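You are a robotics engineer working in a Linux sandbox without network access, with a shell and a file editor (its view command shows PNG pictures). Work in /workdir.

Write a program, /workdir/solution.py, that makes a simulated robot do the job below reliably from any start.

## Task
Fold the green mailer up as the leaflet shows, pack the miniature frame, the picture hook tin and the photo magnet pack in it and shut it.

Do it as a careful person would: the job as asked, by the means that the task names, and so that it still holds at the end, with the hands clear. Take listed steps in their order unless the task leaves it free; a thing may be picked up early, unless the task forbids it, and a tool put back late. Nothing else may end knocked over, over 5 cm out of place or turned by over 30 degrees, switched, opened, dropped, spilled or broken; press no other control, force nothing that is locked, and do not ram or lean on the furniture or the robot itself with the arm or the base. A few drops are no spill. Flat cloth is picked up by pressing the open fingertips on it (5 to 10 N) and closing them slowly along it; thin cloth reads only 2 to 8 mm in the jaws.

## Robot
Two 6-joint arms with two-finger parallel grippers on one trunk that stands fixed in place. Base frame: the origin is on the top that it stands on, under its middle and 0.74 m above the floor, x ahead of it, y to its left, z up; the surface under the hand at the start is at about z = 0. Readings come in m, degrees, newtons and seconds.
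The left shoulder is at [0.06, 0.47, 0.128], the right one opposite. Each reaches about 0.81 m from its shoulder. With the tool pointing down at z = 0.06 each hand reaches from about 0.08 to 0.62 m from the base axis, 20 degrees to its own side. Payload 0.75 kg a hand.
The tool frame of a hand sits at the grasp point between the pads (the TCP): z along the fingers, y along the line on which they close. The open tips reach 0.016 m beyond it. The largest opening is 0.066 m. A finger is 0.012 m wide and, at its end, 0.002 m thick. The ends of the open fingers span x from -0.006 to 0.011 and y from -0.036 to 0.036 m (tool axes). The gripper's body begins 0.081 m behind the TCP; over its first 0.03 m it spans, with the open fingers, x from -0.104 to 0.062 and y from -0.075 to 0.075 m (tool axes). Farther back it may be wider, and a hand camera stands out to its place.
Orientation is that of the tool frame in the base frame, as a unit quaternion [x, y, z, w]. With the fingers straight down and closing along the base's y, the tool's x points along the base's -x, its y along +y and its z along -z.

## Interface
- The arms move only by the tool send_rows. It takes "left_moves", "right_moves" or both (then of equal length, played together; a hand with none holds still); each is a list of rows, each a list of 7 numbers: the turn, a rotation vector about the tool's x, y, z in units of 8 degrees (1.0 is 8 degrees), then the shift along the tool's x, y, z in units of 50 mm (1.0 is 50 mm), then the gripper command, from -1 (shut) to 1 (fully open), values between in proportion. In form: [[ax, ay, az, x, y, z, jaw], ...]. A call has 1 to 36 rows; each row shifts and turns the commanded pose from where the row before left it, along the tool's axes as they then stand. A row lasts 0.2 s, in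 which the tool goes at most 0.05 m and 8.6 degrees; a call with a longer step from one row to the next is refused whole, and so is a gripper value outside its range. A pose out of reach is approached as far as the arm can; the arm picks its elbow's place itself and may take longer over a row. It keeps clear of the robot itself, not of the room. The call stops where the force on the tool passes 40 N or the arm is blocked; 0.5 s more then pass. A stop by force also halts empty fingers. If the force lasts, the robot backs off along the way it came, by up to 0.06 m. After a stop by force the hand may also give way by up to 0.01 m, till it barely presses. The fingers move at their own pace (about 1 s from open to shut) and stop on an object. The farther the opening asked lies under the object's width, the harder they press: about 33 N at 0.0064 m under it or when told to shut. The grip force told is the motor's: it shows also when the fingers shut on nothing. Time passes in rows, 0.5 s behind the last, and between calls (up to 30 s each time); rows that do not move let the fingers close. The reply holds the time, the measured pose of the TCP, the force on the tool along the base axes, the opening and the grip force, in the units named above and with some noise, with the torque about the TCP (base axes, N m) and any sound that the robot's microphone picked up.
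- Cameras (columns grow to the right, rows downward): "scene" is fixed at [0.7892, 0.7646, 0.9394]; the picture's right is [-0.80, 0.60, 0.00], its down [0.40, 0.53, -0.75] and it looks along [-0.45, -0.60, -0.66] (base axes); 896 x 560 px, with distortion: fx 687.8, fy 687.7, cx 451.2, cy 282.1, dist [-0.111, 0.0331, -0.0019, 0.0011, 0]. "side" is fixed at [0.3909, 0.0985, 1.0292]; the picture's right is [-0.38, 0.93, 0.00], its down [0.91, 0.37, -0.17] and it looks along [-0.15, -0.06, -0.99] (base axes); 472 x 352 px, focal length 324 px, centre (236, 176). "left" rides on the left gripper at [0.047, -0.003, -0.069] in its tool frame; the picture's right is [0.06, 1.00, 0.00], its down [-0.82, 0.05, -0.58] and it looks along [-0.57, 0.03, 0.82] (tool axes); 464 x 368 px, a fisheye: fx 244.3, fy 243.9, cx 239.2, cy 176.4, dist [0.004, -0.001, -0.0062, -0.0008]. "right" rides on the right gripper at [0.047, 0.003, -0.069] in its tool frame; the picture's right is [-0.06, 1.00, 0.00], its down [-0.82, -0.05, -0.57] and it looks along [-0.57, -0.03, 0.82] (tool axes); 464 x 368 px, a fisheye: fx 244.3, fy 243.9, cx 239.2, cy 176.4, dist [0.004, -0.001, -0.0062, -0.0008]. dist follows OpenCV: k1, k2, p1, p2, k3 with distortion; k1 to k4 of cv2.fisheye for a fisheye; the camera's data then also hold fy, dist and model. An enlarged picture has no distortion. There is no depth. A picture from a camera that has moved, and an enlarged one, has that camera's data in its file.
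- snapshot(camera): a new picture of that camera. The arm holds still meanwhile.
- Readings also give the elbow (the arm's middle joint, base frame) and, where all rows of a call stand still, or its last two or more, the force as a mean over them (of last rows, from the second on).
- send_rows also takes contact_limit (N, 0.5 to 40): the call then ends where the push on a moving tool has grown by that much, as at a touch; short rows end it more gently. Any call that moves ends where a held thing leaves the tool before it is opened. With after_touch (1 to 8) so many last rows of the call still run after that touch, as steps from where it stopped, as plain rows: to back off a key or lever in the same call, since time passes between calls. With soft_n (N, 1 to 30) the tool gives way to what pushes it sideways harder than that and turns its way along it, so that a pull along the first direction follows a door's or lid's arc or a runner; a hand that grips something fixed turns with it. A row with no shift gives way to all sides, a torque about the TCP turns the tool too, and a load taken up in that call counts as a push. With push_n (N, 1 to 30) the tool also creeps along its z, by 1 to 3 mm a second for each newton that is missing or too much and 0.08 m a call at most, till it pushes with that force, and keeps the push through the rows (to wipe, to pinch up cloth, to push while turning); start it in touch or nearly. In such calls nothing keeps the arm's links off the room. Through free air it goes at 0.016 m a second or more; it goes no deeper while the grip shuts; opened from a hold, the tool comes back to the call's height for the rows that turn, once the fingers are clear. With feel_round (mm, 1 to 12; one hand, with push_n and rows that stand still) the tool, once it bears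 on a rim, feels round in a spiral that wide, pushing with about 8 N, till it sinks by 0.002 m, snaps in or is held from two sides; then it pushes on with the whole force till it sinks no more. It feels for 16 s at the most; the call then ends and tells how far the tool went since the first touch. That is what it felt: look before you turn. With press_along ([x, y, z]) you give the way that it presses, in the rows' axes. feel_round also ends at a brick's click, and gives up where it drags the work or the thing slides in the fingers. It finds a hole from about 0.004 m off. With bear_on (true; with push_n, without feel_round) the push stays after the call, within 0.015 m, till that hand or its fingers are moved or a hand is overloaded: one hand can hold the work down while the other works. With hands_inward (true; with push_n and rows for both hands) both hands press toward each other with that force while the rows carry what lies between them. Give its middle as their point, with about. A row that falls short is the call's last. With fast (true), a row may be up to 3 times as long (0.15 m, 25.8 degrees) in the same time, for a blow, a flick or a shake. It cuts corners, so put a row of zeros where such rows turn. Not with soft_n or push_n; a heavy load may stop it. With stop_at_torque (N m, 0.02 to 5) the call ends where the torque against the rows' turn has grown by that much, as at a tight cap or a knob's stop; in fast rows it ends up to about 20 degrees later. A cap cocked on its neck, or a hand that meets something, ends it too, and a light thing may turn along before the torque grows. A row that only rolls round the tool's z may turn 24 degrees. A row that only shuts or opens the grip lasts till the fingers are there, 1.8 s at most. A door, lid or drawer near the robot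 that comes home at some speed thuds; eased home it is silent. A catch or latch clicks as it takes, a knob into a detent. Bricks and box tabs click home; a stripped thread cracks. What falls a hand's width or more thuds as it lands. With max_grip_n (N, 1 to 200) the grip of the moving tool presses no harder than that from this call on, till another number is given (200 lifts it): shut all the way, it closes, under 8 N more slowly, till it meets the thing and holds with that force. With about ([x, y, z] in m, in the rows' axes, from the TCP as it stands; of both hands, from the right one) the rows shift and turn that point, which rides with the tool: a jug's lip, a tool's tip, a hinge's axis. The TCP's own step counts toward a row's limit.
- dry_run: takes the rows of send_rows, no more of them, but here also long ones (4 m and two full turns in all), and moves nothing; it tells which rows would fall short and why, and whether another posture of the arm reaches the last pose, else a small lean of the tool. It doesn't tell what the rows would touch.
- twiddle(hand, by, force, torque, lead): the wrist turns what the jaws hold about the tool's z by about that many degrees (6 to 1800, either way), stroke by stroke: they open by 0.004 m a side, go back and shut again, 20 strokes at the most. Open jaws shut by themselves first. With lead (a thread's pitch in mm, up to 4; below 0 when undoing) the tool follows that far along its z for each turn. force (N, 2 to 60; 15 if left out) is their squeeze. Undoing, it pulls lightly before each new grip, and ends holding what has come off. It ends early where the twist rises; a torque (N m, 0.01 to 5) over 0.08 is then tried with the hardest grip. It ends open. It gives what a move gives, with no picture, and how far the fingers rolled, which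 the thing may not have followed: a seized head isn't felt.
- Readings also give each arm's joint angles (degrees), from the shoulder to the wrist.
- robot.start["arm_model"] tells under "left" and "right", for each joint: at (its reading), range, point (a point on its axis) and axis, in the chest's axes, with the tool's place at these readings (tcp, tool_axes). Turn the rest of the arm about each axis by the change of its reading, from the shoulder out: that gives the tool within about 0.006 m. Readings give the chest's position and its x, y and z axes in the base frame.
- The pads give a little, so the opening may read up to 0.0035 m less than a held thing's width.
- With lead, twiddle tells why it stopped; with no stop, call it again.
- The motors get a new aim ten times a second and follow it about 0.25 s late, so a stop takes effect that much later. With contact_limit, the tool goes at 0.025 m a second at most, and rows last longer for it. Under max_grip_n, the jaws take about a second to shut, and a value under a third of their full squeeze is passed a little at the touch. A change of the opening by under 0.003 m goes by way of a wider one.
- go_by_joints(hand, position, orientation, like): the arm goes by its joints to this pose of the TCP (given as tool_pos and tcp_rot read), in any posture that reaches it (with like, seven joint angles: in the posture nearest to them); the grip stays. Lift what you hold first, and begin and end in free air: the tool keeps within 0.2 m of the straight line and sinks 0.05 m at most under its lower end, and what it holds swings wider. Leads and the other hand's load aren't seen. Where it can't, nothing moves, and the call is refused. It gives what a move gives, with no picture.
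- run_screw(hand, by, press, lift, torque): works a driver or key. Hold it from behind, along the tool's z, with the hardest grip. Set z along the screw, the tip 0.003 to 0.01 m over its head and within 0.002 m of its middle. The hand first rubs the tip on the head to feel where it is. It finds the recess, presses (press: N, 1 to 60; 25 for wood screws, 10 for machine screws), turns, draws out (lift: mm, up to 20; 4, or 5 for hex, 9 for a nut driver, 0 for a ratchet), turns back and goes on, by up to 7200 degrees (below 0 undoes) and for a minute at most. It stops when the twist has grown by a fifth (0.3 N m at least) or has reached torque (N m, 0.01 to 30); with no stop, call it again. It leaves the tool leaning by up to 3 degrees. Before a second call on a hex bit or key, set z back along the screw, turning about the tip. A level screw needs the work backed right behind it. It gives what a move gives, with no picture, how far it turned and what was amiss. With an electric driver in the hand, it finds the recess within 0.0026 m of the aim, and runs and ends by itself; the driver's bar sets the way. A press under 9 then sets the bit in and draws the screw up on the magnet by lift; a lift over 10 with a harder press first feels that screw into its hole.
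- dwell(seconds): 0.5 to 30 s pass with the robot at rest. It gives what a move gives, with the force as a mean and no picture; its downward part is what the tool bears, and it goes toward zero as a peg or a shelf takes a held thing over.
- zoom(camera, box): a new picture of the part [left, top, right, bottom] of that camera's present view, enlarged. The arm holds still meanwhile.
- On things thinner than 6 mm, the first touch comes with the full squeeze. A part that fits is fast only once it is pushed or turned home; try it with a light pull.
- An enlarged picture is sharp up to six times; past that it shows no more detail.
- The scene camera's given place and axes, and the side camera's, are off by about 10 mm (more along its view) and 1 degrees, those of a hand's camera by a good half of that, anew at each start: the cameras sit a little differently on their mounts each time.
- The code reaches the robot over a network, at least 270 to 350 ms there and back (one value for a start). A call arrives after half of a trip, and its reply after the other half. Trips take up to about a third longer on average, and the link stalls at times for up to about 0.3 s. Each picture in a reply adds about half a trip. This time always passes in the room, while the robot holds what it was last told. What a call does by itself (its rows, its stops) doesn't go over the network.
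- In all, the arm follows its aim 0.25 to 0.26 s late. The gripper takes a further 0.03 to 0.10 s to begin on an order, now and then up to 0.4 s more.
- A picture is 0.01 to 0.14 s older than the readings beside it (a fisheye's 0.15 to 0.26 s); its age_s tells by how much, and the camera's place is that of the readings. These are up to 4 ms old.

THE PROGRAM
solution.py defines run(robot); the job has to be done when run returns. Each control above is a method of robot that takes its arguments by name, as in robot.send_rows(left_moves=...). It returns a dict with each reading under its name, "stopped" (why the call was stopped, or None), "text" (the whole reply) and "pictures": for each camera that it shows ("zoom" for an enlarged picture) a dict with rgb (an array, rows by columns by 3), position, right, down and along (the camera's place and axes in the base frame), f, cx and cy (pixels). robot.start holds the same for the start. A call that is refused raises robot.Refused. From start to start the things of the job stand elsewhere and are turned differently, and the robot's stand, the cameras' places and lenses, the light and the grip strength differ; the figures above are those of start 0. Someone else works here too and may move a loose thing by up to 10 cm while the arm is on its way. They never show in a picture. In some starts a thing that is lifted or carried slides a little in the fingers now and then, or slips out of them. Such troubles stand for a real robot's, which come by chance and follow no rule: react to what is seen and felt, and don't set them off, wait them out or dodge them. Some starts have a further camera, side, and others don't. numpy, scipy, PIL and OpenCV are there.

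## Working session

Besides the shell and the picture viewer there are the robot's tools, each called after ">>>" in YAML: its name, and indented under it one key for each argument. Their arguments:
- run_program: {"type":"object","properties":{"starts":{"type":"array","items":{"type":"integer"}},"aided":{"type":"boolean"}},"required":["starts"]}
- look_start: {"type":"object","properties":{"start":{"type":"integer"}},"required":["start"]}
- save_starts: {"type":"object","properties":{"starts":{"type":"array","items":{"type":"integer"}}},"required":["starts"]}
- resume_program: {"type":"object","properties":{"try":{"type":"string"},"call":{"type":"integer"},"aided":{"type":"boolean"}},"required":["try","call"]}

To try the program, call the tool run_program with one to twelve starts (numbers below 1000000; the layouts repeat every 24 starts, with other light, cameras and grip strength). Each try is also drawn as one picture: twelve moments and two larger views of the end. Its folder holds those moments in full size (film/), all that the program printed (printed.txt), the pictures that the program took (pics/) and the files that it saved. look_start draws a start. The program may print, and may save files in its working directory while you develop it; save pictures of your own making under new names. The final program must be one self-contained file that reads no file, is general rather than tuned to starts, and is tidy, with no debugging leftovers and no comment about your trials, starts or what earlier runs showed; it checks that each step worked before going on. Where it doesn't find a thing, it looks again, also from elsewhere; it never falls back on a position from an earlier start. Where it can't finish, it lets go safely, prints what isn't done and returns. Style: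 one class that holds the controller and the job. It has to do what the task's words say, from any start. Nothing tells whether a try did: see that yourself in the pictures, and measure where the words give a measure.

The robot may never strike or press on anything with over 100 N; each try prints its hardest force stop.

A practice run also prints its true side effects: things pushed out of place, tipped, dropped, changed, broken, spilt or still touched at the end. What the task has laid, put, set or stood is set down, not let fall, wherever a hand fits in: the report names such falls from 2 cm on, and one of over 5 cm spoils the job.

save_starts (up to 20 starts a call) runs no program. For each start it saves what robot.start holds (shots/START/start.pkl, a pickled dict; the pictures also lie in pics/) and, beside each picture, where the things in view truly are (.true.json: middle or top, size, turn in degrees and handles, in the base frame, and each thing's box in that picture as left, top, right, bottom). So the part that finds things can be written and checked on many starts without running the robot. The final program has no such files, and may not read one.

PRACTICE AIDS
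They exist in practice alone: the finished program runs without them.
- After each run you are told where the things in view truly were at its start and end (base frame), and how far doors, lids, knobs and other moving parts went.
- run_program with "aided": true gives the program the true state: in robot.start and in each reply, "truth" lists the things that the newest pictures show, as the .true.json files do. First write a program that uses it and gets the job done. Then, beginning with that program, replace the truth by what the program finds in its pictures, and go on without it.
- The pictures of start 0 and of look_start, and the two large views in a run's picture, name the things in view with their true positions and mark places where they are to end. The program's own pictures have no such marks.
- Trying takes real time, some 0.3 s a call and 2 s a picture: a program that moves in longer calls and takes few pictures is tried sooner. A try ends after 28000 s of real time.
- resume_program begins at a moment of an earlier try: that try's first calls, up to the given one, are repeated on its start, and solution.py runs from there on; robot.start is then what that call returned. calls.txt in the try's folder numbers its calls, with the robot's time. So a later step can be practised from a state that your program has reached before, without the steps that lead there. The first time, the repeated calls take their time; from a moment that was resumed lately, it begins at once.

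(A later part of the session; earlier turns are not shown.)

```bash
cd /workdir; for d in runs/074_*; do echo "## $d"; grep -E "TROUBLE|FAILED|STOP|REFUSED|GAP|PROVOKED" $d/log.txt | cut -c1-150; grep DONE $d/log.txt | grep -oE "'(F|lid|tuck)': [0-9]+" | tr '\n' ' '; echo; done
```

```text
## runs/074_start0
TROUBLE RuntimeError('the box was pushed out of place') ['<lambda>:1731', 'fold_ears:1283', 'fold_in:1693', '<lambda>:1283', 'fold_ear:1210']
TROUBLE RuntimeError('the box was pushed out of place') ['<lambda>:1731', 'fold_ears:1283', 'fold_in:1693', '<lambda>:1283', 'fold_ear:1210']
  REFUSED swing_wrist:868 a move was refused (it found no way there; nothing moved)
  STOP roll_side:1345 stopped in row 1 (left hand): the held thing left the tool; the commanded pose is now the measured one
  STOP lead_tuck_in:1627 stopped in row 1 (right hand): the held thing left the tool; the commanded pose is now the measured one
  STOP shut:1669 stopped in row 4 (right hand): the held thing left the tool; the commanded pose is now the measured one
GAP 0.0 [np.float64(76.5), np.float64(76.5)] lid 91.3 tuck 88.2
'F': 83 'lid': 91 'tuck': 88 
## runs/074_start12
  STOP slide:975 stopped in row 3 (right hand): the force on the tool passed its limit at 40 N (the readings are from after the
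TROUBLE RuntimeError('the box was pushed out of place') ['<lambda>:1731', 'fold_ears:1283', 'fold_in:1693', '<lambda>:1283', 'fold_ear:1210']
  STOP shut:1669 stopped in row 4 (right hand): the held thing left the tool; the commanded pose is now the measured one
GAP 0.5 [np.float64(75.0), np.float64(74.5)] lid 91.3 tuck 88.3
'F': 89 'lid': 91 'tuck': 88 
## runs/074_start13
  STOP raise_back:1153 stopped in row 2 (left hand): the held thing left the tool; the commanded pose is now the measured one
TROUBLE RuntimeError('the fingers did not get round the miniature frame') ['<lambda>:1735', 'pack:1463']
TROUBLE RuntimeError('the fingers did not get round the miniature frame') ['<lambda>:1735', 'pack:1463']
TROUBLE RuntimeError('the fingers did not get round the miniature frame') ['<lambda>:1735', 'pack:1463']
FAILED RuntimeError(RuntimeError('the fingers did not get round the miniature frame')) ['attempt:1724']

## runs/074_start14
  STOP slide:975 stopped in row 5 (right hand): the force on the tool passed its limit at 40 N (the readings are from after the
TROUBLE RuntimeError('the box was pushed out of place') ['<lambda>:1731', 'fold_ears:1283', 'fold_in:1693', '<lambda>:1283', 'fold_ear:1210']
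TROUBLE RuntimeError('the box was pushed out of place') ['<lambda>:1731', 'fold_ears:1283', 'fold_in:1693', '<lambda>:1283', 'fold_ear:1210']
TROUBLE RuntimeError('the tabs of a side did not click home') ['<lambda>:1734', 'roll_side:1352']
PROVOKED miss
TROUBLE RuntimeError('the mailer was lost from sight') ['shut:1677', 'look:595']
TROUBLE RuntimeError('the mailer was lost from sight') ['look:595']
TROUBLE RuntimeError('the mailer was lost from sight') ['look:595']
FAILED RuntimeError(RuntimeError('the mailer was lost from sight')) ['attempt:1724']

## runs/074_start15
  STOP slide:975 stopped in row 2 (right hand): the force on the tool passed its limit at 40 N (the readings are from after the
TROUBLE RuntimeError('the box was pushed out of place') ['<lambda>:1731', 'fold_ears:1283', 'fold_in:1693', '<lambda>:1283', 'fold_ear:1210']
TROUBLE RuntimeError('the box was pushed out of place') ['<lambda>:1731', 'fold_ears:1283', 'fold_in:1693', '<lambda>:1283', 'fold_ear:1210']
  STOP lead_tuck_in:1627 stopped in row 2 (right hand): the held thing left the tool; the commanded pose is now the measured one
  STOP shut:1669 stopped in row 4 (right hand): the held thing left the tool; the commanded pose is now the measured one
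GAP 0.0 [np.float64(75.5), np.float64(75.5)] lid 91.3 tuck 88.2
'F': 83 'lid': 91 'tuck': 88 
## runs/074_start17
TROUBLE RuntimeError('the box was pushed out of place') ['<lambda>:1731', 'fold_ears:1283', 'fold_in:1693', '<lambda>:1283', 'fold_ear:1210']
TROUBLE RuntimeError('the picture hook tin was not found') ['<lambda>:1735', 'pack:1454', 'locate:1443']
TROUBLE RuntimeError('the picture hook tin was not found') ['<lambda>:1735', 'pack:1454', 'locate:1443']
  STOP lead_tuck_in:1627 stopped in row 1 (right hand): the held thing left the tool; the commanded pose is now the measured one
GAP 0.5 [np.float64(74.5), np.float64(74.0)] lid 91.3 tuck 88.2
'F': 86 'lid': 91 'tuck': 88 
## runs/074_start18
TROUBLE RuntimeError('the box was pushed out of place') ['<lambda>:1731', 'fold_ears:1283', 'fold_in:1693', '<lambda>:1283', 'fold_ear:1210']
PROVOKED miss
GAP -63.0 [np.float64(74.0), np.float64(137.0)] lid 17.7 tuck 59.0
'F': 89 'lid': 18 'tuck': 59 
## runs/074_start19
TROUBLE RuntimeError('the box was pushed out of place') ['<lambda>:1731', 'fold_ears:1283', 'fold_in:1693', '<lambda>:1283', 'fold_ear:1210']
GAP 0.0 [np.float64(74.5), np.float64(74.5)] lid 91.3 tuck 88.3
'lid': 91 'tuck': 88 'F': 89 
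## runs/074_start3
TROUBLE RuntimeError('the box was pushed out of place') ['<lambda>:1731', 'fold_ears:1283', 'fold_in:1693', '<lambda>:1283', 'fold_ear:1210']
TROUBLE RuntimeError('the box was pushed out of place') ['<lambda>:1731', 'fold_ears:1283', 'fold_in:1693', '<lambda>:1283', 'fold_ear:1210']
  STOP roll_side:1345 stopped in row 1 (left hand): the held thing left the tool; the commanded pose is now the measured one
GAP -0.5 [np.float64(74.5), np.float64(75.0)] lid 91.3 tuck 88.3
'F': 88 'lid': 91 'tuck': 88 
## runs/074_start5
  STOP shut:1669 stopped in row 3 (right hand): the held thing left the tool; the commanded pose is now the measured one
GAP 0.5 [np.float64(75.5), np.float64(75.0)] lid 91.3 tuck 88.2
'F': 83 'lid': 91 'tuck': 88 
## runs/074_start7
  STOP slide:975 stopped in row 2 (right hand): the force on the tool passed its limit at 40 N (the readings are from after the
TROUBLE RuntimeError('the box was pushed out of place') ['<lambda>:1731', 'fold_ears:1283', 'fold_in:1693', '<lambda>:1283', 'fold_ear:1210']
  STOP roll_side:1345 stopped in row 1 (left hand): the held thing left the tool; the commanded pose is now the measured one
  STOP roll_side:1354 stopped in row 1 (left hand): the force on the tool passed its limit at 40 N (the readings are from after the 
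  STOP pack:1462 stopped in row 2 (left hand): the force on the tool passed its limit at 47 N (the readings are from after the 
TROUBLE RuntimeError('the fingers did not get round the photo magnet pack') ['<lambda>:1735', 'pack:1463']
GAP 0.5 [np.float64(76.5), np.float64(76.0)] lid 91.3 tuck 88.3
'F': 89 'lid': 91 'tuck': 88 
## runs/074_start9
  STOP raise_back:1153 stopped in row 3 (left hand): the held thing left the tool; the commanded pose is now the measured one
TROUBLE RuntimeError('the box was pushed out of place') ['<lambda>:1731', 'fold_ears:1283', 'fold_in:1693', '<lambda>:1283', 'fold_ear:1210']
  STOP shut:1669 stopped in row 4 (right hand): the held thing left the tool; the commanded pose is now the measured one
GAP 0.5 [np.float64(75.0), np.float64(74.5)] lid 91.3 tuck 88.2
'F': 83 'lid': 91 'tuck': 88 
```

```bash
cd /workdir; for s in 9 19 3; do echo "## $s"; awk '/^== 3/{f=1} f' runs/074_start$s/log.txt | grep -B11 -m1 "TROUBLE" | cut -c1-185; done; for d in runs/074_*; do awk '/^== /{s=$2} /^TROUBLE.*pushed/{printf "%s ", s}' $d/log.txt; grep -E "^L.*raise_front.*F:" $d/log.txt | grep -oE " F:[0-9]+\([0-9]+\) fe\+:[-0-9]+\([-0-9]+" | tr '\n' ' '; echo; done
```

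```text
## 9
L232 fold_ears:1281 sl 417/16/130 err [ 2.4  0.6 -0.3] slack [1.4]  box[276,-124,1]
 m233 fold_ear:1211 L[79,184,44] e[0,4,4] F[-5,5,2] w65.9 
 m234 fold_ear:1213 L[77,149,32] e[-2,-1,0] F[-6,5,2] w65.9 
 m235 fold_ear:1214 L[27,128,28] e[7,3,-2] F[9,-6,-6] w40.2 fe+=15 F=93
 m236 fold_ear:1215 L[53,160,32] e[2,2,-2] F[6,-6,-6] w65.9 fe+=2 F=86
 m237 fold_ear:1216 L[116,157,35] e[1,0,1] F[-7,4,2] w65.9 
 m238 fold_ear:1217 L[78,122,29] e[11,8,-1] F[11,-3,-4] w65.5 fe+=27 F=95
 m239 fold_ear:1223 L[98,90,39] e[39,27,-5] F[-3,23,5] w65.1 fe+=43 F=94 box[280,-128,-2]
 m240 fold_ear:1225 L[77,78,38] e[20,15,-6] F[9,-2,-7] w0.0 box[285,-130,-5]
 m241 fold_ear:1228 L[46,181,59] e[-1,1,-1] F[7,-6,-5] w65.9 fe+=21 F=86 B=87 box[260,-120,11]
L243 check_fold:1239 sl 379/40/153 err [ 2.7  1.6 -0.5] slack [1.1] F:87(86) fe+:21(21) 
TROUBLE RuntimeError('the box was pushed out of place') ['<lambda>:1731', 'fold_ears:1283', 'fold_in:1693', '<lambda>:1283', 'fold_ear:1210']
## 19
L209 fold_ears:1281 sl 351/30/100 err [ 3.  -0.5 -0.1] slack [1.2]  box[268,-120,0]
 m210 fold_ear:1211 L[83,183,44] e[2,3,4] F[-3,4,3] w65.6 
 m211 fold_ear:1213 L[78,149,31] e[-2,-1,-1] F[-4,4,2] w65.6 
 m212 fold_ear:1214 L[28,130,27] e[6,5,-3] F[7,-6,-5] w39.8 fe+=13 F=90
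 m213 fold_ear:1215 L[54,161,32] e[1,3,-2] F[6,-6,-5] w65.8 fe+=1 F=85
 m214 fold_ear:1216 L[118,157,37] e[1,0,3] F[-6,4,2] w65.8 
 m215 fold_ear:1217 L[81,122,28] e[13,8,-2] F[10,-3,-4] w65.3 fe+=19 F=97
 m216 fold_ear:1223 L[90,77,43] e[28,14,-1] F[0,11,2] w65.1 fe+=21 o-=2 t+=2 o+=-3 F=104 box[268,-120,1] tilt1
 m217 fold_ear:1225 L[65,68,42] e[9,5,-2] F[9,-7,-6] w0.0 fe+=15 o+=-0 F=99 box[268,-120,1]
 m218 fold_ear:1228 L[45,179,58] e[-1,-1,-2] F[5,-6,-5] w65.5 fe+=6 F=86 B=86 box[252,-113,11]
L220 check_fold:1239 sl 321/35/111 err [ 3.3  0.6 -0.9] slack [1.3] F:96(85) fe+:-1(6) fe-:-1(-9) 
TROUBLE RuntimeError('the box was pushed out of place') ['<lambda>:1731', 'fold_ears:1283', 'fold_in:1693', '<lambda>:1283', 'fold_ear:1210']
## 3
L257 fold_ears:1281 sl 403/23/128 err [7.1 3.8 0.7] slack [1.6]  
 m258 fold_ear:1211 L[79,183,43] e[0,3,3] F[-5,4,3] w65.5 
 m259 fold_ear:1213 L[79,148,31] e[0,-2,-1] F[-5,5,3] w65.5 
 m260 fold_ear:1214 L[26,130,30] e[5,5,0] F[7,-6,-4] w39.8 F=94 fe+=16
 m261 fold_ear:1215 L[52,162,35] e[1,4,1] F[6,-6,-5] w65.8 F=86 fe+=2
 m262 fold_ear:1216 L[115,158,34] e[0,1,0] F[-7,4,3] w65.8 
 m263 fold_ear:1217 L[82,121,28] e[15,7,-2] F[11,-2,-5] w65.3 F=100 fe+=19
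 m264 fold_ear:1223 L[91,78,43] e[31,15,-1] F[0,13,3] w65.0 o-=2 t+=2 F=104 o+=-4 fe+=21 box[272,-119,-2] tilt1
 m265 fold_ear:1225 L[68,66,43] e[11,3,-1] F[9,-7,-5] w0.0 F=98 o+=-0 box[272,-119,-2]
 m266 fold_ear:1228 L[45,177,57] e[-1,-3,-3] F[6,-5,-5] w65.8 F=86 fe+=6 B=88 box[255,-112,9]
L268 check_fold:1239 sl 382/12/122 err [7.5 3.8 0.3] slack [0.7] F:87(86) fe+:6(6) 
TROUBLE RuntimeError('the box was pushed out of place') ['<lambda>:1731', 'fold_ears:1283', 'fold_in:1693', '<lambda>:1283', 'fold_ear:1210']
4 4  F:86(85) fe+:-9(-9 
4  F:86(86) fe+:-10(-11 
 F:85(86) fe+:-12(-10 
4 4  F:86(86) fe+:-24(-12 
4 4  F:86(86) fe+:-9(-11 
4  F:85(86) fe+:-10(-10 
4  F:85(85) fe+:-8(-9 
4  F:87(85) fe+:-28(-9 
4 4  F:86(86) fe+:-12(-11 
 F:86(86) fe+:-9(-11 
4  F:86(86) fe+:-12(-11 
4  F:87(86) fe+:-15(-10 
```

```bash
cd /workdir; p(){ awk -v k="^== $2" '$0~k{f=1} f' runs/$1/log.txt | grep "fold_ear:" | sed -n "$3" | cut -c1-120 | sed -E 's/ m[0-9]+ fold_ear://'; }; echo 072_20; p 072_start20 4 3,8p; echo 074_5; p 074_start5 4 3,8p;  echo 074_5back; p 074_start5 4 11,17p; echo 074_9 minus; p 074_start9 6 3,8p; echo 074_9 retry;  p 074_start9 4 10,16p; echo 074_19 retry;  p 074_start19 4 11,17p; echo; for d in runs/074_*; do for k in 4 6; do awk -v k="^== $k" -v e="^== $((k+1))" '$0~k{f=1} $0~e{f=0} f' $d/log.txt | grep -c "fold_ear:1211" | tr '\n' ' '; done; echo -n "| "; done
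```

```text
072_20
1209 L[22,129,28] e[4,4,-2] F[7,-6,-5] w40.1 fe+=22 F=93
1210 L[46,164,33] e[-2,6,-1] F[5,-6,-6] w66.0 fe+=3 F=91 box[268,-117,-2]
1211 L[114,155,35] e[2,-2,1] F[-6,5,2] w66.0 
1212 L[59,62,42] e[2,-1,-2] F[-5,8,2] w66.0 fe+=131 F=80 box[268,-117,-1]
1215 L[56,62,40] e[0,-1,-4] F[-3,4,1] w6.0 fe+=172 F=88
1218 L[49,178,54] e[3,-2,-6] F[5,-5,-5] w66.0 fe+=91 F=91 box[267,-117,-1]
074_5
1214 L[28,129,29] e[8,4,-1] F[7,-6,-5] w40.1 fe+=14 F=91
1215 L[57,159,32] e[5,1,-2] F[5,-5,-5] w66.0 fe+=2 F=86
1216 L[116,159,35] e[0,2,1] F[-6,4,2] w66.0 
1217 L[77,120,29] e[10,6,-1] F[9,-3,-6] w65.6 fe+=27 F=95
1223 L[59,62,45] e[-1,-1,1] F[-3,5,2] w66.0 fe+=130 F=78
1225 L[54,63,44] e[-3,0,0] F[6,-9,-7] w6.6 fe+=172 F=91
074_5back
1213 L[-81,150,30] e[-2,0,-2] F[-2,5,4] w66.0 
1214 L[-23,124,31] e[-4,-1,1] F[-4,5,3] w39.9 be+=26
1215 L[-52,158,35] e[-1,0,1] F[4,-6,-5] w66.0 be+=5
1216 L[-114,157,34] e[1,0,0] F[3,-7,-6] w66.0 
1217 L[-68,115,30] e[-1,1,0] F[-3,8,2] w65.8 be+=50
1223 L[-62,64,44] e[-3,1,0] F[-1,8,2] w66.0 B=82 be+=132
1225 L[-55,63,45] e[-1,0,1] F[-4,7,4] w5.4 B=89 be+=172
074_9 minus
1214 R[25,-126,30] e[5,-1,0] F[8,5,-6] w41.0 fe-=14 box[273,5,-3]
1215 R[52,-157,33] e[1,1,-1] F[5,4,-6] w65.9 fe-=2 box[273,5,-2]
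1216 R[115,-157,35] e[0,0,1] F[-6,-2,2] w65.9 
1217 R[71,-116,31] e[4,-2,1] F[8,1,-4] w65.5 fe-=40 box[273,5,-3]
1223 R[59,-63,43] e[0,0,-1] F[-5,-5,2] w65.9 fe-=138 box[275,5,-1]
1225 R[55,-62,42] e[-2,1,-2] F[4,5,1] w6.6 fe-=172 box[275,6,-2]
074_9 retry
TROUBLE RuntimeError('the box was pushed out of place') ['<lambda>:1731', 'fold_ears:1283', 'fold_in:1693', '<lambda>:12
1211 L[79,184,43] e[-1,4,3] F[-4,4,2] w65.5 
1216 L[115,158,33] e[0,1,-1] F[-6,4,3] w65.5 
1217 L[71,116,29] e[4,2,-1] F[9,-4,-6] w65.1 fe+=48 F=89
1223 L[60,62,43] e[1,-1,-1] F[-5,8,2] w65.5 fe+=133 F=76
1225 L[55,62,43] e[-1,-1,-1] F[6,-8,0] w6.2 fe+=172 F=89 box[275,-120,0]
1228 L[48,179,58] e[1,-1,-2] F[5,-6,-4] w65.9 fe+=93 F=86 box[274,-119,0]
074_19 retry
1211 L[84,184,44] e[3,4,4] F[-4,4,2] w66.0 
1213 L[80,149,32] e[-1,-1,0] F[-4,4,3] w66.0 
1214 L[21,127,28] e[0,2,-2] F[5,-6,-5] w40.1 fe+=8 B=83 box[277,-120,-3]
1215 L[54,159,32] e[1,1,-2] F[4,-7,-4] w66.0 
1216 L[118,157,37] e[1,0,3] F[-5,4,3] w66.0 
1217 L[66,114,28] e[-3,0,-2] F[6,-6,-5] w66.0 fe+=58 F=89
1223 L[63,63,44] e[1,0,0] F[-4,6,3] w66.0 fe+=27 F=86

4 2 | 3 3 | 2 2 | 4 2 | 4 2 | 3 2 | 3 2 | 4 2 | 4 2 | 2 2 | 3 2 | 3 2 | 
```

```bash
cd /workdir; wc -l dev/src/*.py; cat dev/extra.py; cat dev/mk2.py
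```

```text
  310 dev/src/a_head.py
  372 dev/src/b_see.py
  223 dev/src/c_move.py
  843 dev/src/d_job.py
    4 dev/src/e_run.py
 1752 total
def lid_gap(s):
    g=MailerPacker.lid_gap(s); log('GAP',g,s.tops,'lid',s.ta.get('lid'),'tuck',s.ta.get('tuck')); s.save([s.hand_view('right')],dict(x0=s.state.copy(),x=s.state.copy(),gap=g)); return g
DevPacker.lid_gap=lid_gap
def lead_tuck_in(s):
    if int(s.robot.start['right_tool_pos'][0]*1e4)%4==0 and not getattr(s,'provoked',0):
        s.provoked=1; log('PROVOKED miss'); lid,tuck=s.lid_slope(),s.angle('tuck')
        at=lambda a:s.pose(s.lid_point(a,75),ry(15)@rx(20)@tool(0,0,180),OPEN,1)
        s.go({'right':s.pose(s.lid_point(-14,85)+[0,0,90],rx(20)@tool(0,0,180))}); s.move({'right':[s.pose(s.lid_point(a,85),rx(20)@tool(0,0,180)) for a in(-14,0,15,30,45,60,70)]},speed=80); return
    MailerPacker.lead_tuck_in(s)
DevPacker.lead_tuck_in=lead_tuck_in
"mk2.py first last [runprefix]: dev build;  mk2.py final"
import sys,pickle,glob,base64
src=''.join(open(f).read() for f in sorted(glob.glob('/workdir/dev/src/*.py')))
if sys.argv[1]=='final':
    open('/workdir/solution.py','w').write(''.join(l for l in src.splitlines(True) if '#DEV' not in l)); sys.exit()
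first,last=int(sys.argv[1]),int(sys.argv[2]); st='STATES={}\n'
if first:
    S={}
    for d in sum((glob.glob(f'/workdir/runs/{p}*') for p in sys.argv[3:]),[]):
        n,b=pickle.load(open(d+'/marks.pkl','rb'))[first]; print(d.split('/')[-1],'call',n); st=f'STATE_={base64.b64encode(b)!r}\n'
dev=open('/workdir/dev/devrun.py').read()
open('/workdir/solution.py','w').write(src+f'NSRC={src.count(chr(10))}; FIRST_={first}; LAST={last}; SAVE=1\n'+dev+open('/workdir/dev/extra.py').read()+st+('STATE=base64.b64decode(STATE_)\n' if first else 'STATE=None\n'))
```

```bash
cd /workdir; cat dev/src/a_head.py dev/src/c_move.py
```

```text
"""Folds the green mailer up, packs three things in it and shuts it.

Lengths are in mm, angles in degrees, forces in N. The mailer's own frame lies under the middle of its base, with
X toward the front wall, Y toward the left arm and Z up. A jointed model of the card is fitted to the pictures:
it gives the mailer's place and the angle of each crease, and the flat blank serves to calibrate arms and cameras.
"""
from collections import namedtuple
from contextlib import suppress
from functools import partial

import cv2
import numpy as np
from scipy.spatial.transform import Rotation

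Pose = namedtuple('Pose', 'tip axes jaw force', defaults=(0, np.zeros(3)))
Camera = namedtuple('Camera', 'place axes twists')
Fit = namedtuple('Fit', 'state hits misses stray')

HANDS = ('left', 'right')
SIDE = {'left': 1, 'right': -1}
HAND_AT = {1: 'left', -1: 'right'}
SUFFIX = {1: '+', -1: '-'}
UP = np.array([0., 0., 1.])

UPPER_ARM, FOREARM, HAND_LENGTH, TIP = 305.9, 300., 215., 15.
JOINT_LOW = np.array([-175, -104, 14, -175, -105, -175])
JOINT_HIGH = np.array([175, 70, 178, 175, 126, 175])
JOINT_STIFFNESS = np.array([43, 265, 227, 10, 37, 10.4]) * 1000     # N mm per radian
OPEN = 66
LID = 108.7
TWO_LAYERS = 3.4    # shut jaws read less than this on one layer of card, and more on two

# Length, width and colour of the things to pack, in their order.
THINGS = {'miniature frame': (72, 54, 'white'), 'picture hook tin': (52, 52, 'red'),
          'photo magnet pack': (74, 50, 'blue')}
THING_HEIGHT = 16
THING_TOP = 21

# Fingertip x, y, z and tool tilt, azimuth and roll from which the left hand looks at the blank to calibrate.
TOUR = ((310, 60, 190, 5, 0, 0), (260, 70, 110, 60, 150, -90), (260, 120, 80, 30, 180, 180), (230, -10, 70, 30, 120, 30),
        (320, 30, 70, 15, 30, 90), (330, 140, 90, 60, 30, -30), (300, 30, 80, 60, 30, -120), (350, 40, 90, 60, 60, -150),
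        (250, 30, 70, 45, 150, -60))
# Places and azimuths from which the left hand looks for a thing that the scene camera does not show.
LOOKOUTS = ((260, 330, 230, -35), (140, 240, 230, -70), (330, 430, 230, -10))


def unit(vector):
    vector = np.asarray(vector, float)
    return vector / (np.linalg.norm(vector, axis=-1, keepdims=True) + 1e-9)


def sin(angle):
    return np.sin(np.radians(angle))


def cos(angle):
    return np.cos(np.radians(angle))


def bearing(vector):
    return np.degrees(np.arctan2(vector[1], vector[0]))


def wrap(angle, period=360):
    return (angle + period / 2) % period - period / 2


def rx(angle):
    return np.array([[1, 0, 0], [0, cos(angle), -sin(angle)], [0, sin(angle), cos(angle)]])


def ry(angle):
    return np.array([[cos(angle), 0, sin(angle)], [0, 1, 0], [-sin(angle), 0, cos(angle)]])


def rz(angle):
    return np.array([[cos(angle), -sin(angle), 0], [sin(angle), cos(angle), 0], [0, 0, 1]])


def rotation(vector):
    return Rotation.from_rotvec(vector, degrees=True).as_matrix()


def turn_between(start, end):
    return Rotation.from_matrix(start.T @ end).as_rotvec(degrees=True)


def tool(tilt, toward, roll=0):
    """Tool axes with the wrist leaning toward an azimuth; at roll 0 the jaws close in the plane of the lean."""
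    return rz(toward) @ ry(tilt) @ np.array([[0, 1, 0], [1, 0, 0], [0, 0, -1.]]) @ rz(roll)


def arc(outward, radius, angle):
    """The point of a flap at a radius from its hinge, when it is lifted by an angle."""
    return radius * (cos(angle) * np.asarray(outward, float) + sin(angle) * UP)


def sweep(make, table, step=10):
    """Poses made from the rows of a table, filled in so that its first column changes by a step at most."""
    table = np.array(table, float)
    poses = [make(*table[0])]
    for start, end in zip(table, table[1:]):
        count = max(1, int(np.ceil(abs(end[0] - start[0]) / step)))
        poses += [make(*row) for row in np.linspace(start, end, count + 1)[1:]]
    return poses


def block(*ranges):
    return np.array(np.meshgrid(*ranges), float).reshape(3, -1).T


# The rail, the motor and the bracket of a hand, from its fingertips.
HAND_BODY = (block((-30, 30), (-78, 78), (-114, -65)), block((-35, 35), (-35, 35), (-215, -110)),
             block((-120, -30), (-27, 27), (-158, -110)))
OPEN_FINGERS = block((-15, 15), (-42, 42), (-65, 0))


def forward(hand, joints):
    """Fingertip point, tool axes, and a point and the axis of each joint."""
    side = SIDE[hand]
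    shoulder = np.array([60, 470 * side, 128.])
    swung = rz(-side * joints[0])
    elbow = shoulder + UPPER_ARM * swung @ ry(joints[1] + 11.3)[:, 2]
    forearm = swung @ ry(joints[1] + joints[2])
    wrist = elbow + FOREARM * forearm[:, 2]
    rolled = forearm @ rz(-side * joints[3])
    axes = rolled @ ry(joints[4]) @ rz(-side * joints[5])
    points = np.array([shoulder, shoulder, elbow, wrist, wrist, wrist])
    lines = np.array([-side * UP, swung[:, 1], swung[:, 1], -side * forearm[:, 2], rolled[:, 1], -side * axes[:, 2]])
    return wrist + HAND_LENGTH * axes[:, 2], axes, points, lines


def flip_wrist(joints):
    return wrap(joints * [1, 1, 1, 1, -1, 1] + [0, 0, 0, 180, 0, 180])


def inverse(hand, tip, axes, near=None):
    """Joint angles for a fingertip pose, on the wrist branch nearest to some given ones."""
    side = SIDE[hand]
    wrist = tip - HAND_LENGTH * axes[:, 2] - [60, 470 * side, 128]
    out, span = np.hypot(*wrist[:2]), np.linalg.norm(wrist)
    bend = np.degrees(np.arccos(min(1, (UPPER_ARM ** 2 + span ** 2 - FOREARM ** 2) / (2 * UPPER_ARM * span))))
    upper = bearing([wrist[2], out]) - bend
    fore = bearing([wrist[2] - UPPER_ARM * cos(upper), out - UPPER_ARM * sin(upper)])
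    rest = (rz(bearing(wrist)) @ ry(fore)).T @ axes
    joints = np.array([-side * bearing(wrist), upper - 11.3, fore - upper + 11.3, -side * bearing(rest[:, 2]),
                       np.degrees(np.arccos(np.clip(rest[2, 2], -1, 1))), -side * bearing([-rest[2, 0], rest[2, 1]])])
    if near is None:
        return joints
    return min((near + wrap(choice - near) for choice in (joints, flip_wrist(joints))),
               key=lambda choice: abs(choice - near).sum())


def lag(joints, way):
    """How far the soft joints rest from their aim, by weight and by friction against the way they last moved."""
    load = 6.3 * sin(joints[1] + 11.3) + 3.8 * sin(joints[1] + joints[2])
    friction = np.array([0.12, 0.247 + 0.079 * load, 0.47, 0.29, 0.22, 0.22])
    return np.array([0.07, 0.153 * load - 0.265, 0.08, -0.88, 0.11, 0.34]) - way * friction


def draw_blank():
    """Each panel of the flat blank: its parent, a point of its crease, the way it extends, and its outline."""
    def both(half):
        return half + [(x, -y) for x, y in half[::-1]]

    panels = {
        'base': (None, (0, 0), (1, 0), both([(-56.5, 93.2), (56.5, 93.2)])),
        'front': ('base', (56.5, 0), (1, 0), both([(56.5, 91.6), (127.5, 91.6), (127.5, 11), (121, 9), (116.5, 1)])),
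        'back': ('base', (-56.5, 0), (-1, 0), both([(-56.5, 91.6), (-127.3, 91.6)])),
        'lid': ('back', (-127.3, 0), (-1, 0), both([(-127.3, 83), (-236, 83)])),
        'tuck': ('lid', (-236, 0), (-1, 0),
                 both([(-236, 78), (-280, 78), (-287.5, 76.5), (-294, 72), (-298.5, 65.5), (-300, 58)]))}
    ear = [(59, 90), (59, 140), (63, 143.8), (109, 143.8), (123, 119), (125, 90)]
    wing = [(-229, 82), (-206.3, 145.5), (-175, 145.5), (-155.6, 129), (-143, 116), (-136, 105.5), (-130.5, 92),
            (-129.5, 82)]
    inner = [(54, 171.2), (51, 242.5), (41, 242.5), (40, 245.5), (19, 245.5), (18, 242.5)]
    for side, sign in SUFFIX.items():
        for name, parent, crease, outline in (
                ('front ear', 'front', 90, ear),
                ('back ear', 'back', 90, [(-x, y) for x, y in ear]),
                ('wing', 'lid', 82, wing),
                ('outer', 'base', 93.2, [(-57.5, 93.2), (-57.5, 164.3), (57.5, 164.3), (57.5, 93.2)]),
                ('top', 'outer' + sign, 164.3, [(-56, 164.3), (-54, 171.2), (54, 171.2), (56, 164.3)]),
                ('inner', 'top' + sign, 171.2, inner + [(-x, y) for x, y in inner[::-1]])):
            panels[name + sign] = (parent, (0, side * crease), (0, side), [(x, side * y) for x, y in outline])
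    return panels


BLANK = draw_blank()
PANELS = list(BLANK)
OUTLINES = [np.array(BLANK[name][3], float) for name in PANELS]
PARENTS = [PANELS.index(BLANK[name][0] or 'base') for name in PANELS]
CREASE_POINTS = np.array([(*BLANK[name][1], 1.5) for name in PANELS])
CREASE_AXES = np.cross([(*BLANK[name][2], 0) for name in PANELS], UP)
SLOTS = [np.array([(-12, -2.5), (12, -2.5), (12, 2.5), (-12, 2.5)]) + (x, y)
         for x in (-29.5, 29.5) for y in (-87.7, 87.7)]

# The estimated state: the mailer's x, y and yaw, its creases, then the errors of each arm and camera.
CREASE = {name: 2 + index for index, name in enumerate(PANELS) if index}
CREASES = slice(3, 19)
ERRORS = {'left': slice(19, 31), 'right': slice(31, 43), 'scene': slice(43, 49)}
ERROR_SPREAD = np.array(([2.] * 6 + [6.] * 3 + [0.5] * 3) * 2 + [12.] * 3 + [1.] * 3)
STATE_SIZE = 49


def paint_blank():
    """The panels' numbers on a half-millimetre grid round the blank, with -1 where there is no card."""
    grid = np.zeros((1280, 1280), np.uint8)
    for number, outline in [*enumerate(OUTLINES, 1), *((0, slot) for slot in SLOTS)]:
        cv2.fillPoly(grid, [np.int32((outline + 319.75) * 32)], number, shift=4)
    return grid.astype(int) - 1


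PANEL_GRID = paint_blank()


def panel_at(points):
    cells = np.clip((points[..., :2] + 320) * 2, 0, 1279).astype(int)
    return PANEL_GRID[cells[..., 1], cells[..., 0]]


def sample_edges():
    """Points along all edges of the panels, with their panels and the ways out of the card."""
    rows = []
    for panel, outline, turn in [*((i, o, 1) for i, o in enumerate(OUTLINES)), *((0, slot, -1) for slot in SLOTS)]:
        turn *= np.sign(cv2.contourArea(np.float32(outline), True))
        for start, end in zip(outline, np.roll(outline, -1, 0)):
            length, along = np.linalg.norm(end - start), unit(end - start)
            count = int((length + 0.5) / 5)
            rows += [(panel, *(start + along * length * (i + 0.5) / count), 1.5, turn * along[1], -turn * along[0], 0)
                     for i in range(count)]
    rows = np.array(rows)
    return rows[:, 0].astype(int), rows[:, 1:4], rows[:, 4:]


def carried_by():
    """For each panel, which creases move it."""
    moved = np.eye(len(PANELS))
    for panel in range(1, len(PANELS)):
        moved[panel] += moved[PARENTS[panel]]
    return moved[:, 1:]


EDGE_PANELS, EDGE_POINTS, EDGE_OUTWARD = sample_edges()
EDGE_IS_CUT = panel_at(EDGE_POINTS + EDGE_OUTWARD) < 0
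CARRIED_BY = carried_by()


def fold(state):
    """Axes and origins that take each panel from the flat blank to its place."""
    turns = rotation(CREASE_AXES * np.r_[0, state[CREASES]][:, None])
    axes, origins = [rz(state[2])], [np.array([*state[:2], 0])]
    for parent, point, turn in zip(PARENTS[1:], CREASE_POINTS[1:], turns[1:]):
        origins.append(origins[parent] + axes[parent] @ (point - turn @ point))
        axes.append(axes[parent] @ turn)
    return np.array(axes), np.array(origins)


def folded(angles):
    """The same in the mailer's own frame, for given angles of creases, by the panels' names."""
    state = np.zeros(STATE_SIZE)
    state[[CREASE[name] for name in angles]] = list(angles.values())
    return dict(zip(PANELS, zip(*fold(state))))


def apply(axes, vectors):
    return np.einsum('nij,nj->ni', axes, vectors)


def turning(points, axes):
    """Twists (velocity of the origin, spin) for one degree about each of some lines."""
    return np.radians(np.c_[np.cross(points, axes), axes])


def shifting(axes):
    return np.c_[axes, np.zeros_like(axes)]


def card_distance(panels, eye, points):
    """How far the sight from an eye toward each point goes till it meets card."""
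    axes, origins = panels
    start = np.einsum('pji,pj->pi', axes, eye - origins)[:, None]
    sight = unit(points - eye) @ axes
    distance = (1.5 - start[..., 2]) / (sight[..., 2] + 1e-9)
    met = panel_at(start + sight * distance[..., None]) == np.arange(len(PANELS))[:, None]
    return np.where(met & (distance > 0), distance, np.inf).min(0)


def ramp(value, low, high):
    return np.clip((value - low) / (high - low), 0, 1)


def colours(rgb):
    """How much each pixel looks like each of the colours that matter; the robot is none of them."""
    red, green, blue = cv2.split(cv2.GaussianBlur(np.float32(rgb), (0, 0), 0.7))
    warmth, greenness = (red - blue) / (red + blue + 40), (green - red) / (green + red + 20)
    return {'card': ramp(greenness, 0.05, 0.13) * ramp(green - blue, -6, 2),
            'wood': np.maximum(ramp(warmth, 0.04, 0.09), ramp(red, 140, 170)) * ramp(-greenness, -0.04, -0.01),
            'red': ramp(-greenness, 0.2, 0.3),
            'blue': ramp(-warmth, 0.1, 0.2) * ramp(blue - green, 0, 10),
            'white': ramp(-warmth, -0.25, 0) * ramp(red, 50, 90) * ramp(-greenness, -0.1, -0.04),
            'tint': green - red,
            'light': np.log(red + green + 20)}


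def sample(image, pixels):
    """An image's values at an array of pixel positions, zero outside it."""
    return cv2.remap(image, np.float32(np.clip(pixels - 0.5, -9, 9999)), None, cv2.INTER_LINEAR)


    # The mailer's frame

    def to_base(self, point, box=None):
        box = self.state if box is None else box
        return rz(box[2]) @ point + [box[0], box[1], 0]

    def to_mailer(self, point):
        return rz(-self.state[2]) @ (point - [self.state[0], self.state[1], 0])

    def pose(self, point, axes, jaw=0, finger=0, force=(0, 0, 0), box=None):
        """A pose given in the mailer's frame; with `finger` 1 or -1, that fingertip is the one at the point."""
        turn = rz((self.state if box is None else box)[2])
        axes = turn @ axes
        return Pose(self.to_base(point, box) - axes[:, 1] * finger * jaw / 2, axes, jaw, turn @ force)

    def shifted(self, hand, shift, jaw=None):
        """The hand's present goal, shifted in the mailer's frame and without force."""
        goal = self.goal[hand]
        return Pose(goal.tip + rz(self.state[2]) @ shift, goal.axes, goal.jaw if jaw is None else jaw)

    # The arms

    def call(self, control, **arguments):
        try:
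            reply = getattr(self.robot, control)(**arguments)
        except self.robot.Refused as refusal:
            raise RuntimeError(f'a move was refused ({refusal})') from refusal
        if 'time' in reply:
            self.reading = reply
        return reply

    def read(self, hand):
        axes = Rotation.from_quat(self.reading[hand + '_tcp_rot']).as_matrix()
        return 1000 * np.array(self.reading[hand + '_tool_pos']) + TIP * axes[:, 2], axes

    def read_joints(self, hand):
        return inverse(hand, *self.read(hand), near=np.delete(self.reading[hand + '_joint angles'], 2))

    def offsets(self, hand):
        return self.state[ERRORS[hand]][:6]

    def joints(self, hand):
        return self.read_joints(hand) + self.offsets(hand)

    def here(self, hand):
        """Where the hand truly is."""
        return Pose(*forward(hand, self.joints(hand))[:2], self.goal[hand].jaw)

    def trailing(self, hand):
        return np.linalg.norm(self.here(hand).tip - self.goal[hand].tip)

    def opening(self, hand):
        return 1000 * self.reading[hand + '_gripper_width']

    def settle(self, hand):
        """Work out, from where a free hand has come to rest, the command that holds it there."""
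        self.sent[hand] = forward(hand, self.read_joints(hand) - lag(self.joints(hand), self.way[hand]))[:2]

    def anchor(self, hand):
        """Take the hand's present place as its goal, as after a stop."""
        self.goal[hand], self.aimed[hand], self.way[hand] = self.here(hand), self.joints(hand), np.zeros(6)
        self.settle(hand)

    def check_reach(self, hand, path):
        joints = self.aimed[hand]
        for pose in path:
            joints = inverse(hand, pose.tip, pose.axes, joints)
            if (joints < JOINT_LOW).any() or (joints > JOINT_HIGH).any():
                raise RuntimeError(f'the {hand} arm cannot reach a pose')

    def command_for(self, hand, pose, steady):
        """The command that brings the soft arm to a pose and makes it exert the pose's force."""
        joints = inverse(hand, pose.tip, pose.axes, self.aimed[hand])
        if not steady:
            self.way[hand] = np.clip(self.way[hand] + (joints - self.aimed[hand]) / 0.08, -1, 1)
        self.aimed[hand] = joints
        _, _, points, lines = forward(hand, joints)
        wind_up = np.degrees((lines * np.cross(pose.tip - points, pose.force)).sum(1) / JOINT_STIFFNESS)
        return forward(hand, joints - self.offsets(hand) - lag(joints, self.way[hand]) + wind_up)[:2]

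    def rows_to(self, commands, jaws):
        """The same number of rows for each hand, from the last commands to new ones."""
        steps = {}
        for hand, (tip, axes) in commands.items():
            old_tip, old_axes = self.sent[hand]
            steps[hand] = (tip - old_tip - TIP * (axes - old_axes)[:, 2], turn_between(old_axes, axes))
        count = 1 + int(max(max(np.linalg.norm(shift) / 49.5, np.linalg.norm(turn) / 8.48)
                            for shift, turn in steps.values()))
        rows = {}
        for hand, (shift, turn) in steps.items():
            stages = [self.sent[hand][1] @ rotation(turn * i / count) for i in range(count)]
            rows[hand] = [np.r_[turn / 8 / count, axes.T @ shift / 50 / count, 2 * jaws[hand] / OPEN - 1].tolist()
                          for axes in stages]
            self.sent[hand] = commands[hand]
        return rows

    def move(self, paths, speed=180, spin=36, hold=0, steady=False):
        """Take hands through lists of poses, in step. A holding hand leans against the other hand's force.

        `steady` leaves the allowance for joint friction as it is, which keeps a fingertip on the table.
        """
        paths = {hand: path if isinstance(path, list) else [path] for hand, path in paths.items()}
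        for hand, path in paths.items():
            self.check_reach(hand, path)
        if self.holder and self.holder[0] in paths:
            self.holder = None
        holding = self.holder and self.holder[0]
        if holding:
            held = self.holder[1]
            paths[holding] = [held._replace(force=held.force - 0.6 * pose.force * [1, 1, 0])
                              for pose in paths[HAND_AT[-SIDE[holding]]]]
        rows = {hand: [] for hand in paths}
        for index in range(max(map(len, paths.values()))):
            legs = {hand: (self.goal[hand], path[min(index, len(path) - 1)]) for hand, path in paths.items()}
            turns = {hand: turn_between(start.axes, end.axes) for hand, (start, end) in legs.items()}
            seconds = max(max(np.linalg.norm(end.tip - start.tip) / speed, np.linalg.norm(turns[hand]) / spin)
                          for hand, (start, end) in legs.items())
            for part in np.linspace(0, 1, max(1, int(np.ceil(seconds / 0.2 - 1e-6))) + 1)[1:]:
                commands = {}
                for hand, (start, end) in legs.items():
                    between = Pose(start.tip + part * (end.tip - start.tip), start.axes @ rotation(part * turns[hand]),
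                                   end.jaw, start.force + part * (end.force - start.force))
                    commands[hand] = self.command_for(hand, between, steady or hand == holding)
                for hand, more in self.rows_to(commands, {hand: end.jaw for hand, (_, end) in legs.items()}).items():
                    rows[hand] += more
            self.goal.update({hand: end for hand, (_, end) in legs.items()})
        return self.play({hand: some + [[0.] * 6 + some[-1][6:]] * hold for hand, some in rows.items()})

    def play(self, rows):
        """Send rows. Returns why they stopped, if they did, and all that the robot told."""
        told = ''
        for first in range(0, max(map(len, rows.values())), 36):
            try:
                reply = self.call('send_rows', **{hand + '_moves': rows[hand][first:first + 36] for hand in rows})
            except RuntimeError:
                for hand in rows:
                    self.anchor(hand)
                raise
            told += reply['text']
            if reply['stopped'] or 'out of reach' in reply['text']:
                for hand in HANDS:
                    self.anchor(hand)
                return reply['stopped'] or 'out of reach', told
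        return '', told

    def insist(self, hand, path, **options):
        """A move that goes on where card slipping out of the jaws has stopped it."""
        heard = ''
        for _ in range(3):
            stopped, told = self.move({hand: path}, **options)
            heard += told
            if 'held thing' not in stopped:
                break
            path = path[-1:]
        return heard

    def fly(self, paths, **options):
        """A move that ends in free air."""
        if not self.move(paths, **options)[0]:
            for hand in paths:
                self.settle(hand)

    def go(self, goals):
        """A long move in free air: the fingertips go straight while the wrists turn as their joints would."""
        paths = {}
        for hand, goal in goals.items():
            start, end = self.aimed[hand], inverse(hand, goal.tip, goal.axes)
            if start[4] < 0:
                end = flip_wrist(end)
            parts = np.linspace(0, 1, int(abs(end - start).max() / 25) + 2)[1:]
            tip = self.goal[hand].tip
            paths[hand] = [Pose(tip + part * (goal.tip - tip), forward(hand, start + part * (end - start))[1], goal.jaw)
                           for part in parts]
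        self.fly(paths, speed=220, spin=42)

    def swing_wrist(self, hand, pose, flipped):
        """Go by the joints to a pose, with the wrist bent the usual or the other way."""
        joints = inverse(hand, pose.tip, pose.axes)
        if flipped:
            joints = flip_wrist(joints)
        tip, axes = forward(hand, joints - self.offsets(hand))[:2]
        target = {'position': ((tip - TIP * axes[:, 2]) / 1000).tolist(), 'like': np.insert(joints, 2, 0).tolist(),
                  'orientation': Rotation.from_matrix(axes).as_quat().tolist()}
        for _ in range(3):
            with suppress(RuntimeError):
                self.call('go_by_joints', hand=hand, **target)
                self.anchor(hand)
                return
            self.fly({hand: self.shifted(hand, (0, 35 * SIDE[hand], 20))})
        raise RuntimeError(f'the {hand} wrist found no way round')

    def land(self, poses, force):
        """Lower fingertips till they press on what lies under them."""
        self.move({hand: pose._replace(force=-force * UP) for hand, pose in poses.items()}, speed=40, hold=1)
        for hand in poses:
            goal = self.goal[hand]
            self.goal[hand] = goal._replace(tip=np.r_[goal.tip[:2], self.here(hand).tip[2]])

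    def hold_on(self, hand, force):
        """From now on the hand holds the mailer down where it is."""
        self.holder = (hand, self.goal[hand]._replace(force=-force * UP))

    def press_down(self, hand, spot, axes, force=10, over=50):
        """Hold the mailer down with a fingertip."""
        self.fly({hand: self.pose((*spot, over), axes)})
        self.move({hand: self.pose((*spot, 14), axes)})
        self.land({hand: self.pose((*spot, 5), axes)}, 7)
        self.hold_on(hand, force)

    def rise(self, hand, height):
        first = self.shifted(hand, 25 * UP)
        self.fly({hand: [first, first._replace(tip=np.r_[first.tip[:2], height])]})

    def park(self, *hands):
        """Take hands out of the way and out of the scene camera's sight of the mailer."""
        poses = {hand: Pose(np.array([265, 450 * SIDE[hand], 220]), tool(0, 90), OPEN) for hand in hands}
        poses = {hand: pose for hand, pose in poses.items() if np.linalg.norm(pose.tip - self.goal[hand].tip) > 15}
        for hand, pose in poses.items():
            if self.aimed[hand][4] < 0:
                self.swing_wrist(hand, pose._replace(tip=pose.tip - (0, 60 * SIDE[hand], 0)), False)
        if poses:
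            self.go(poses)
```

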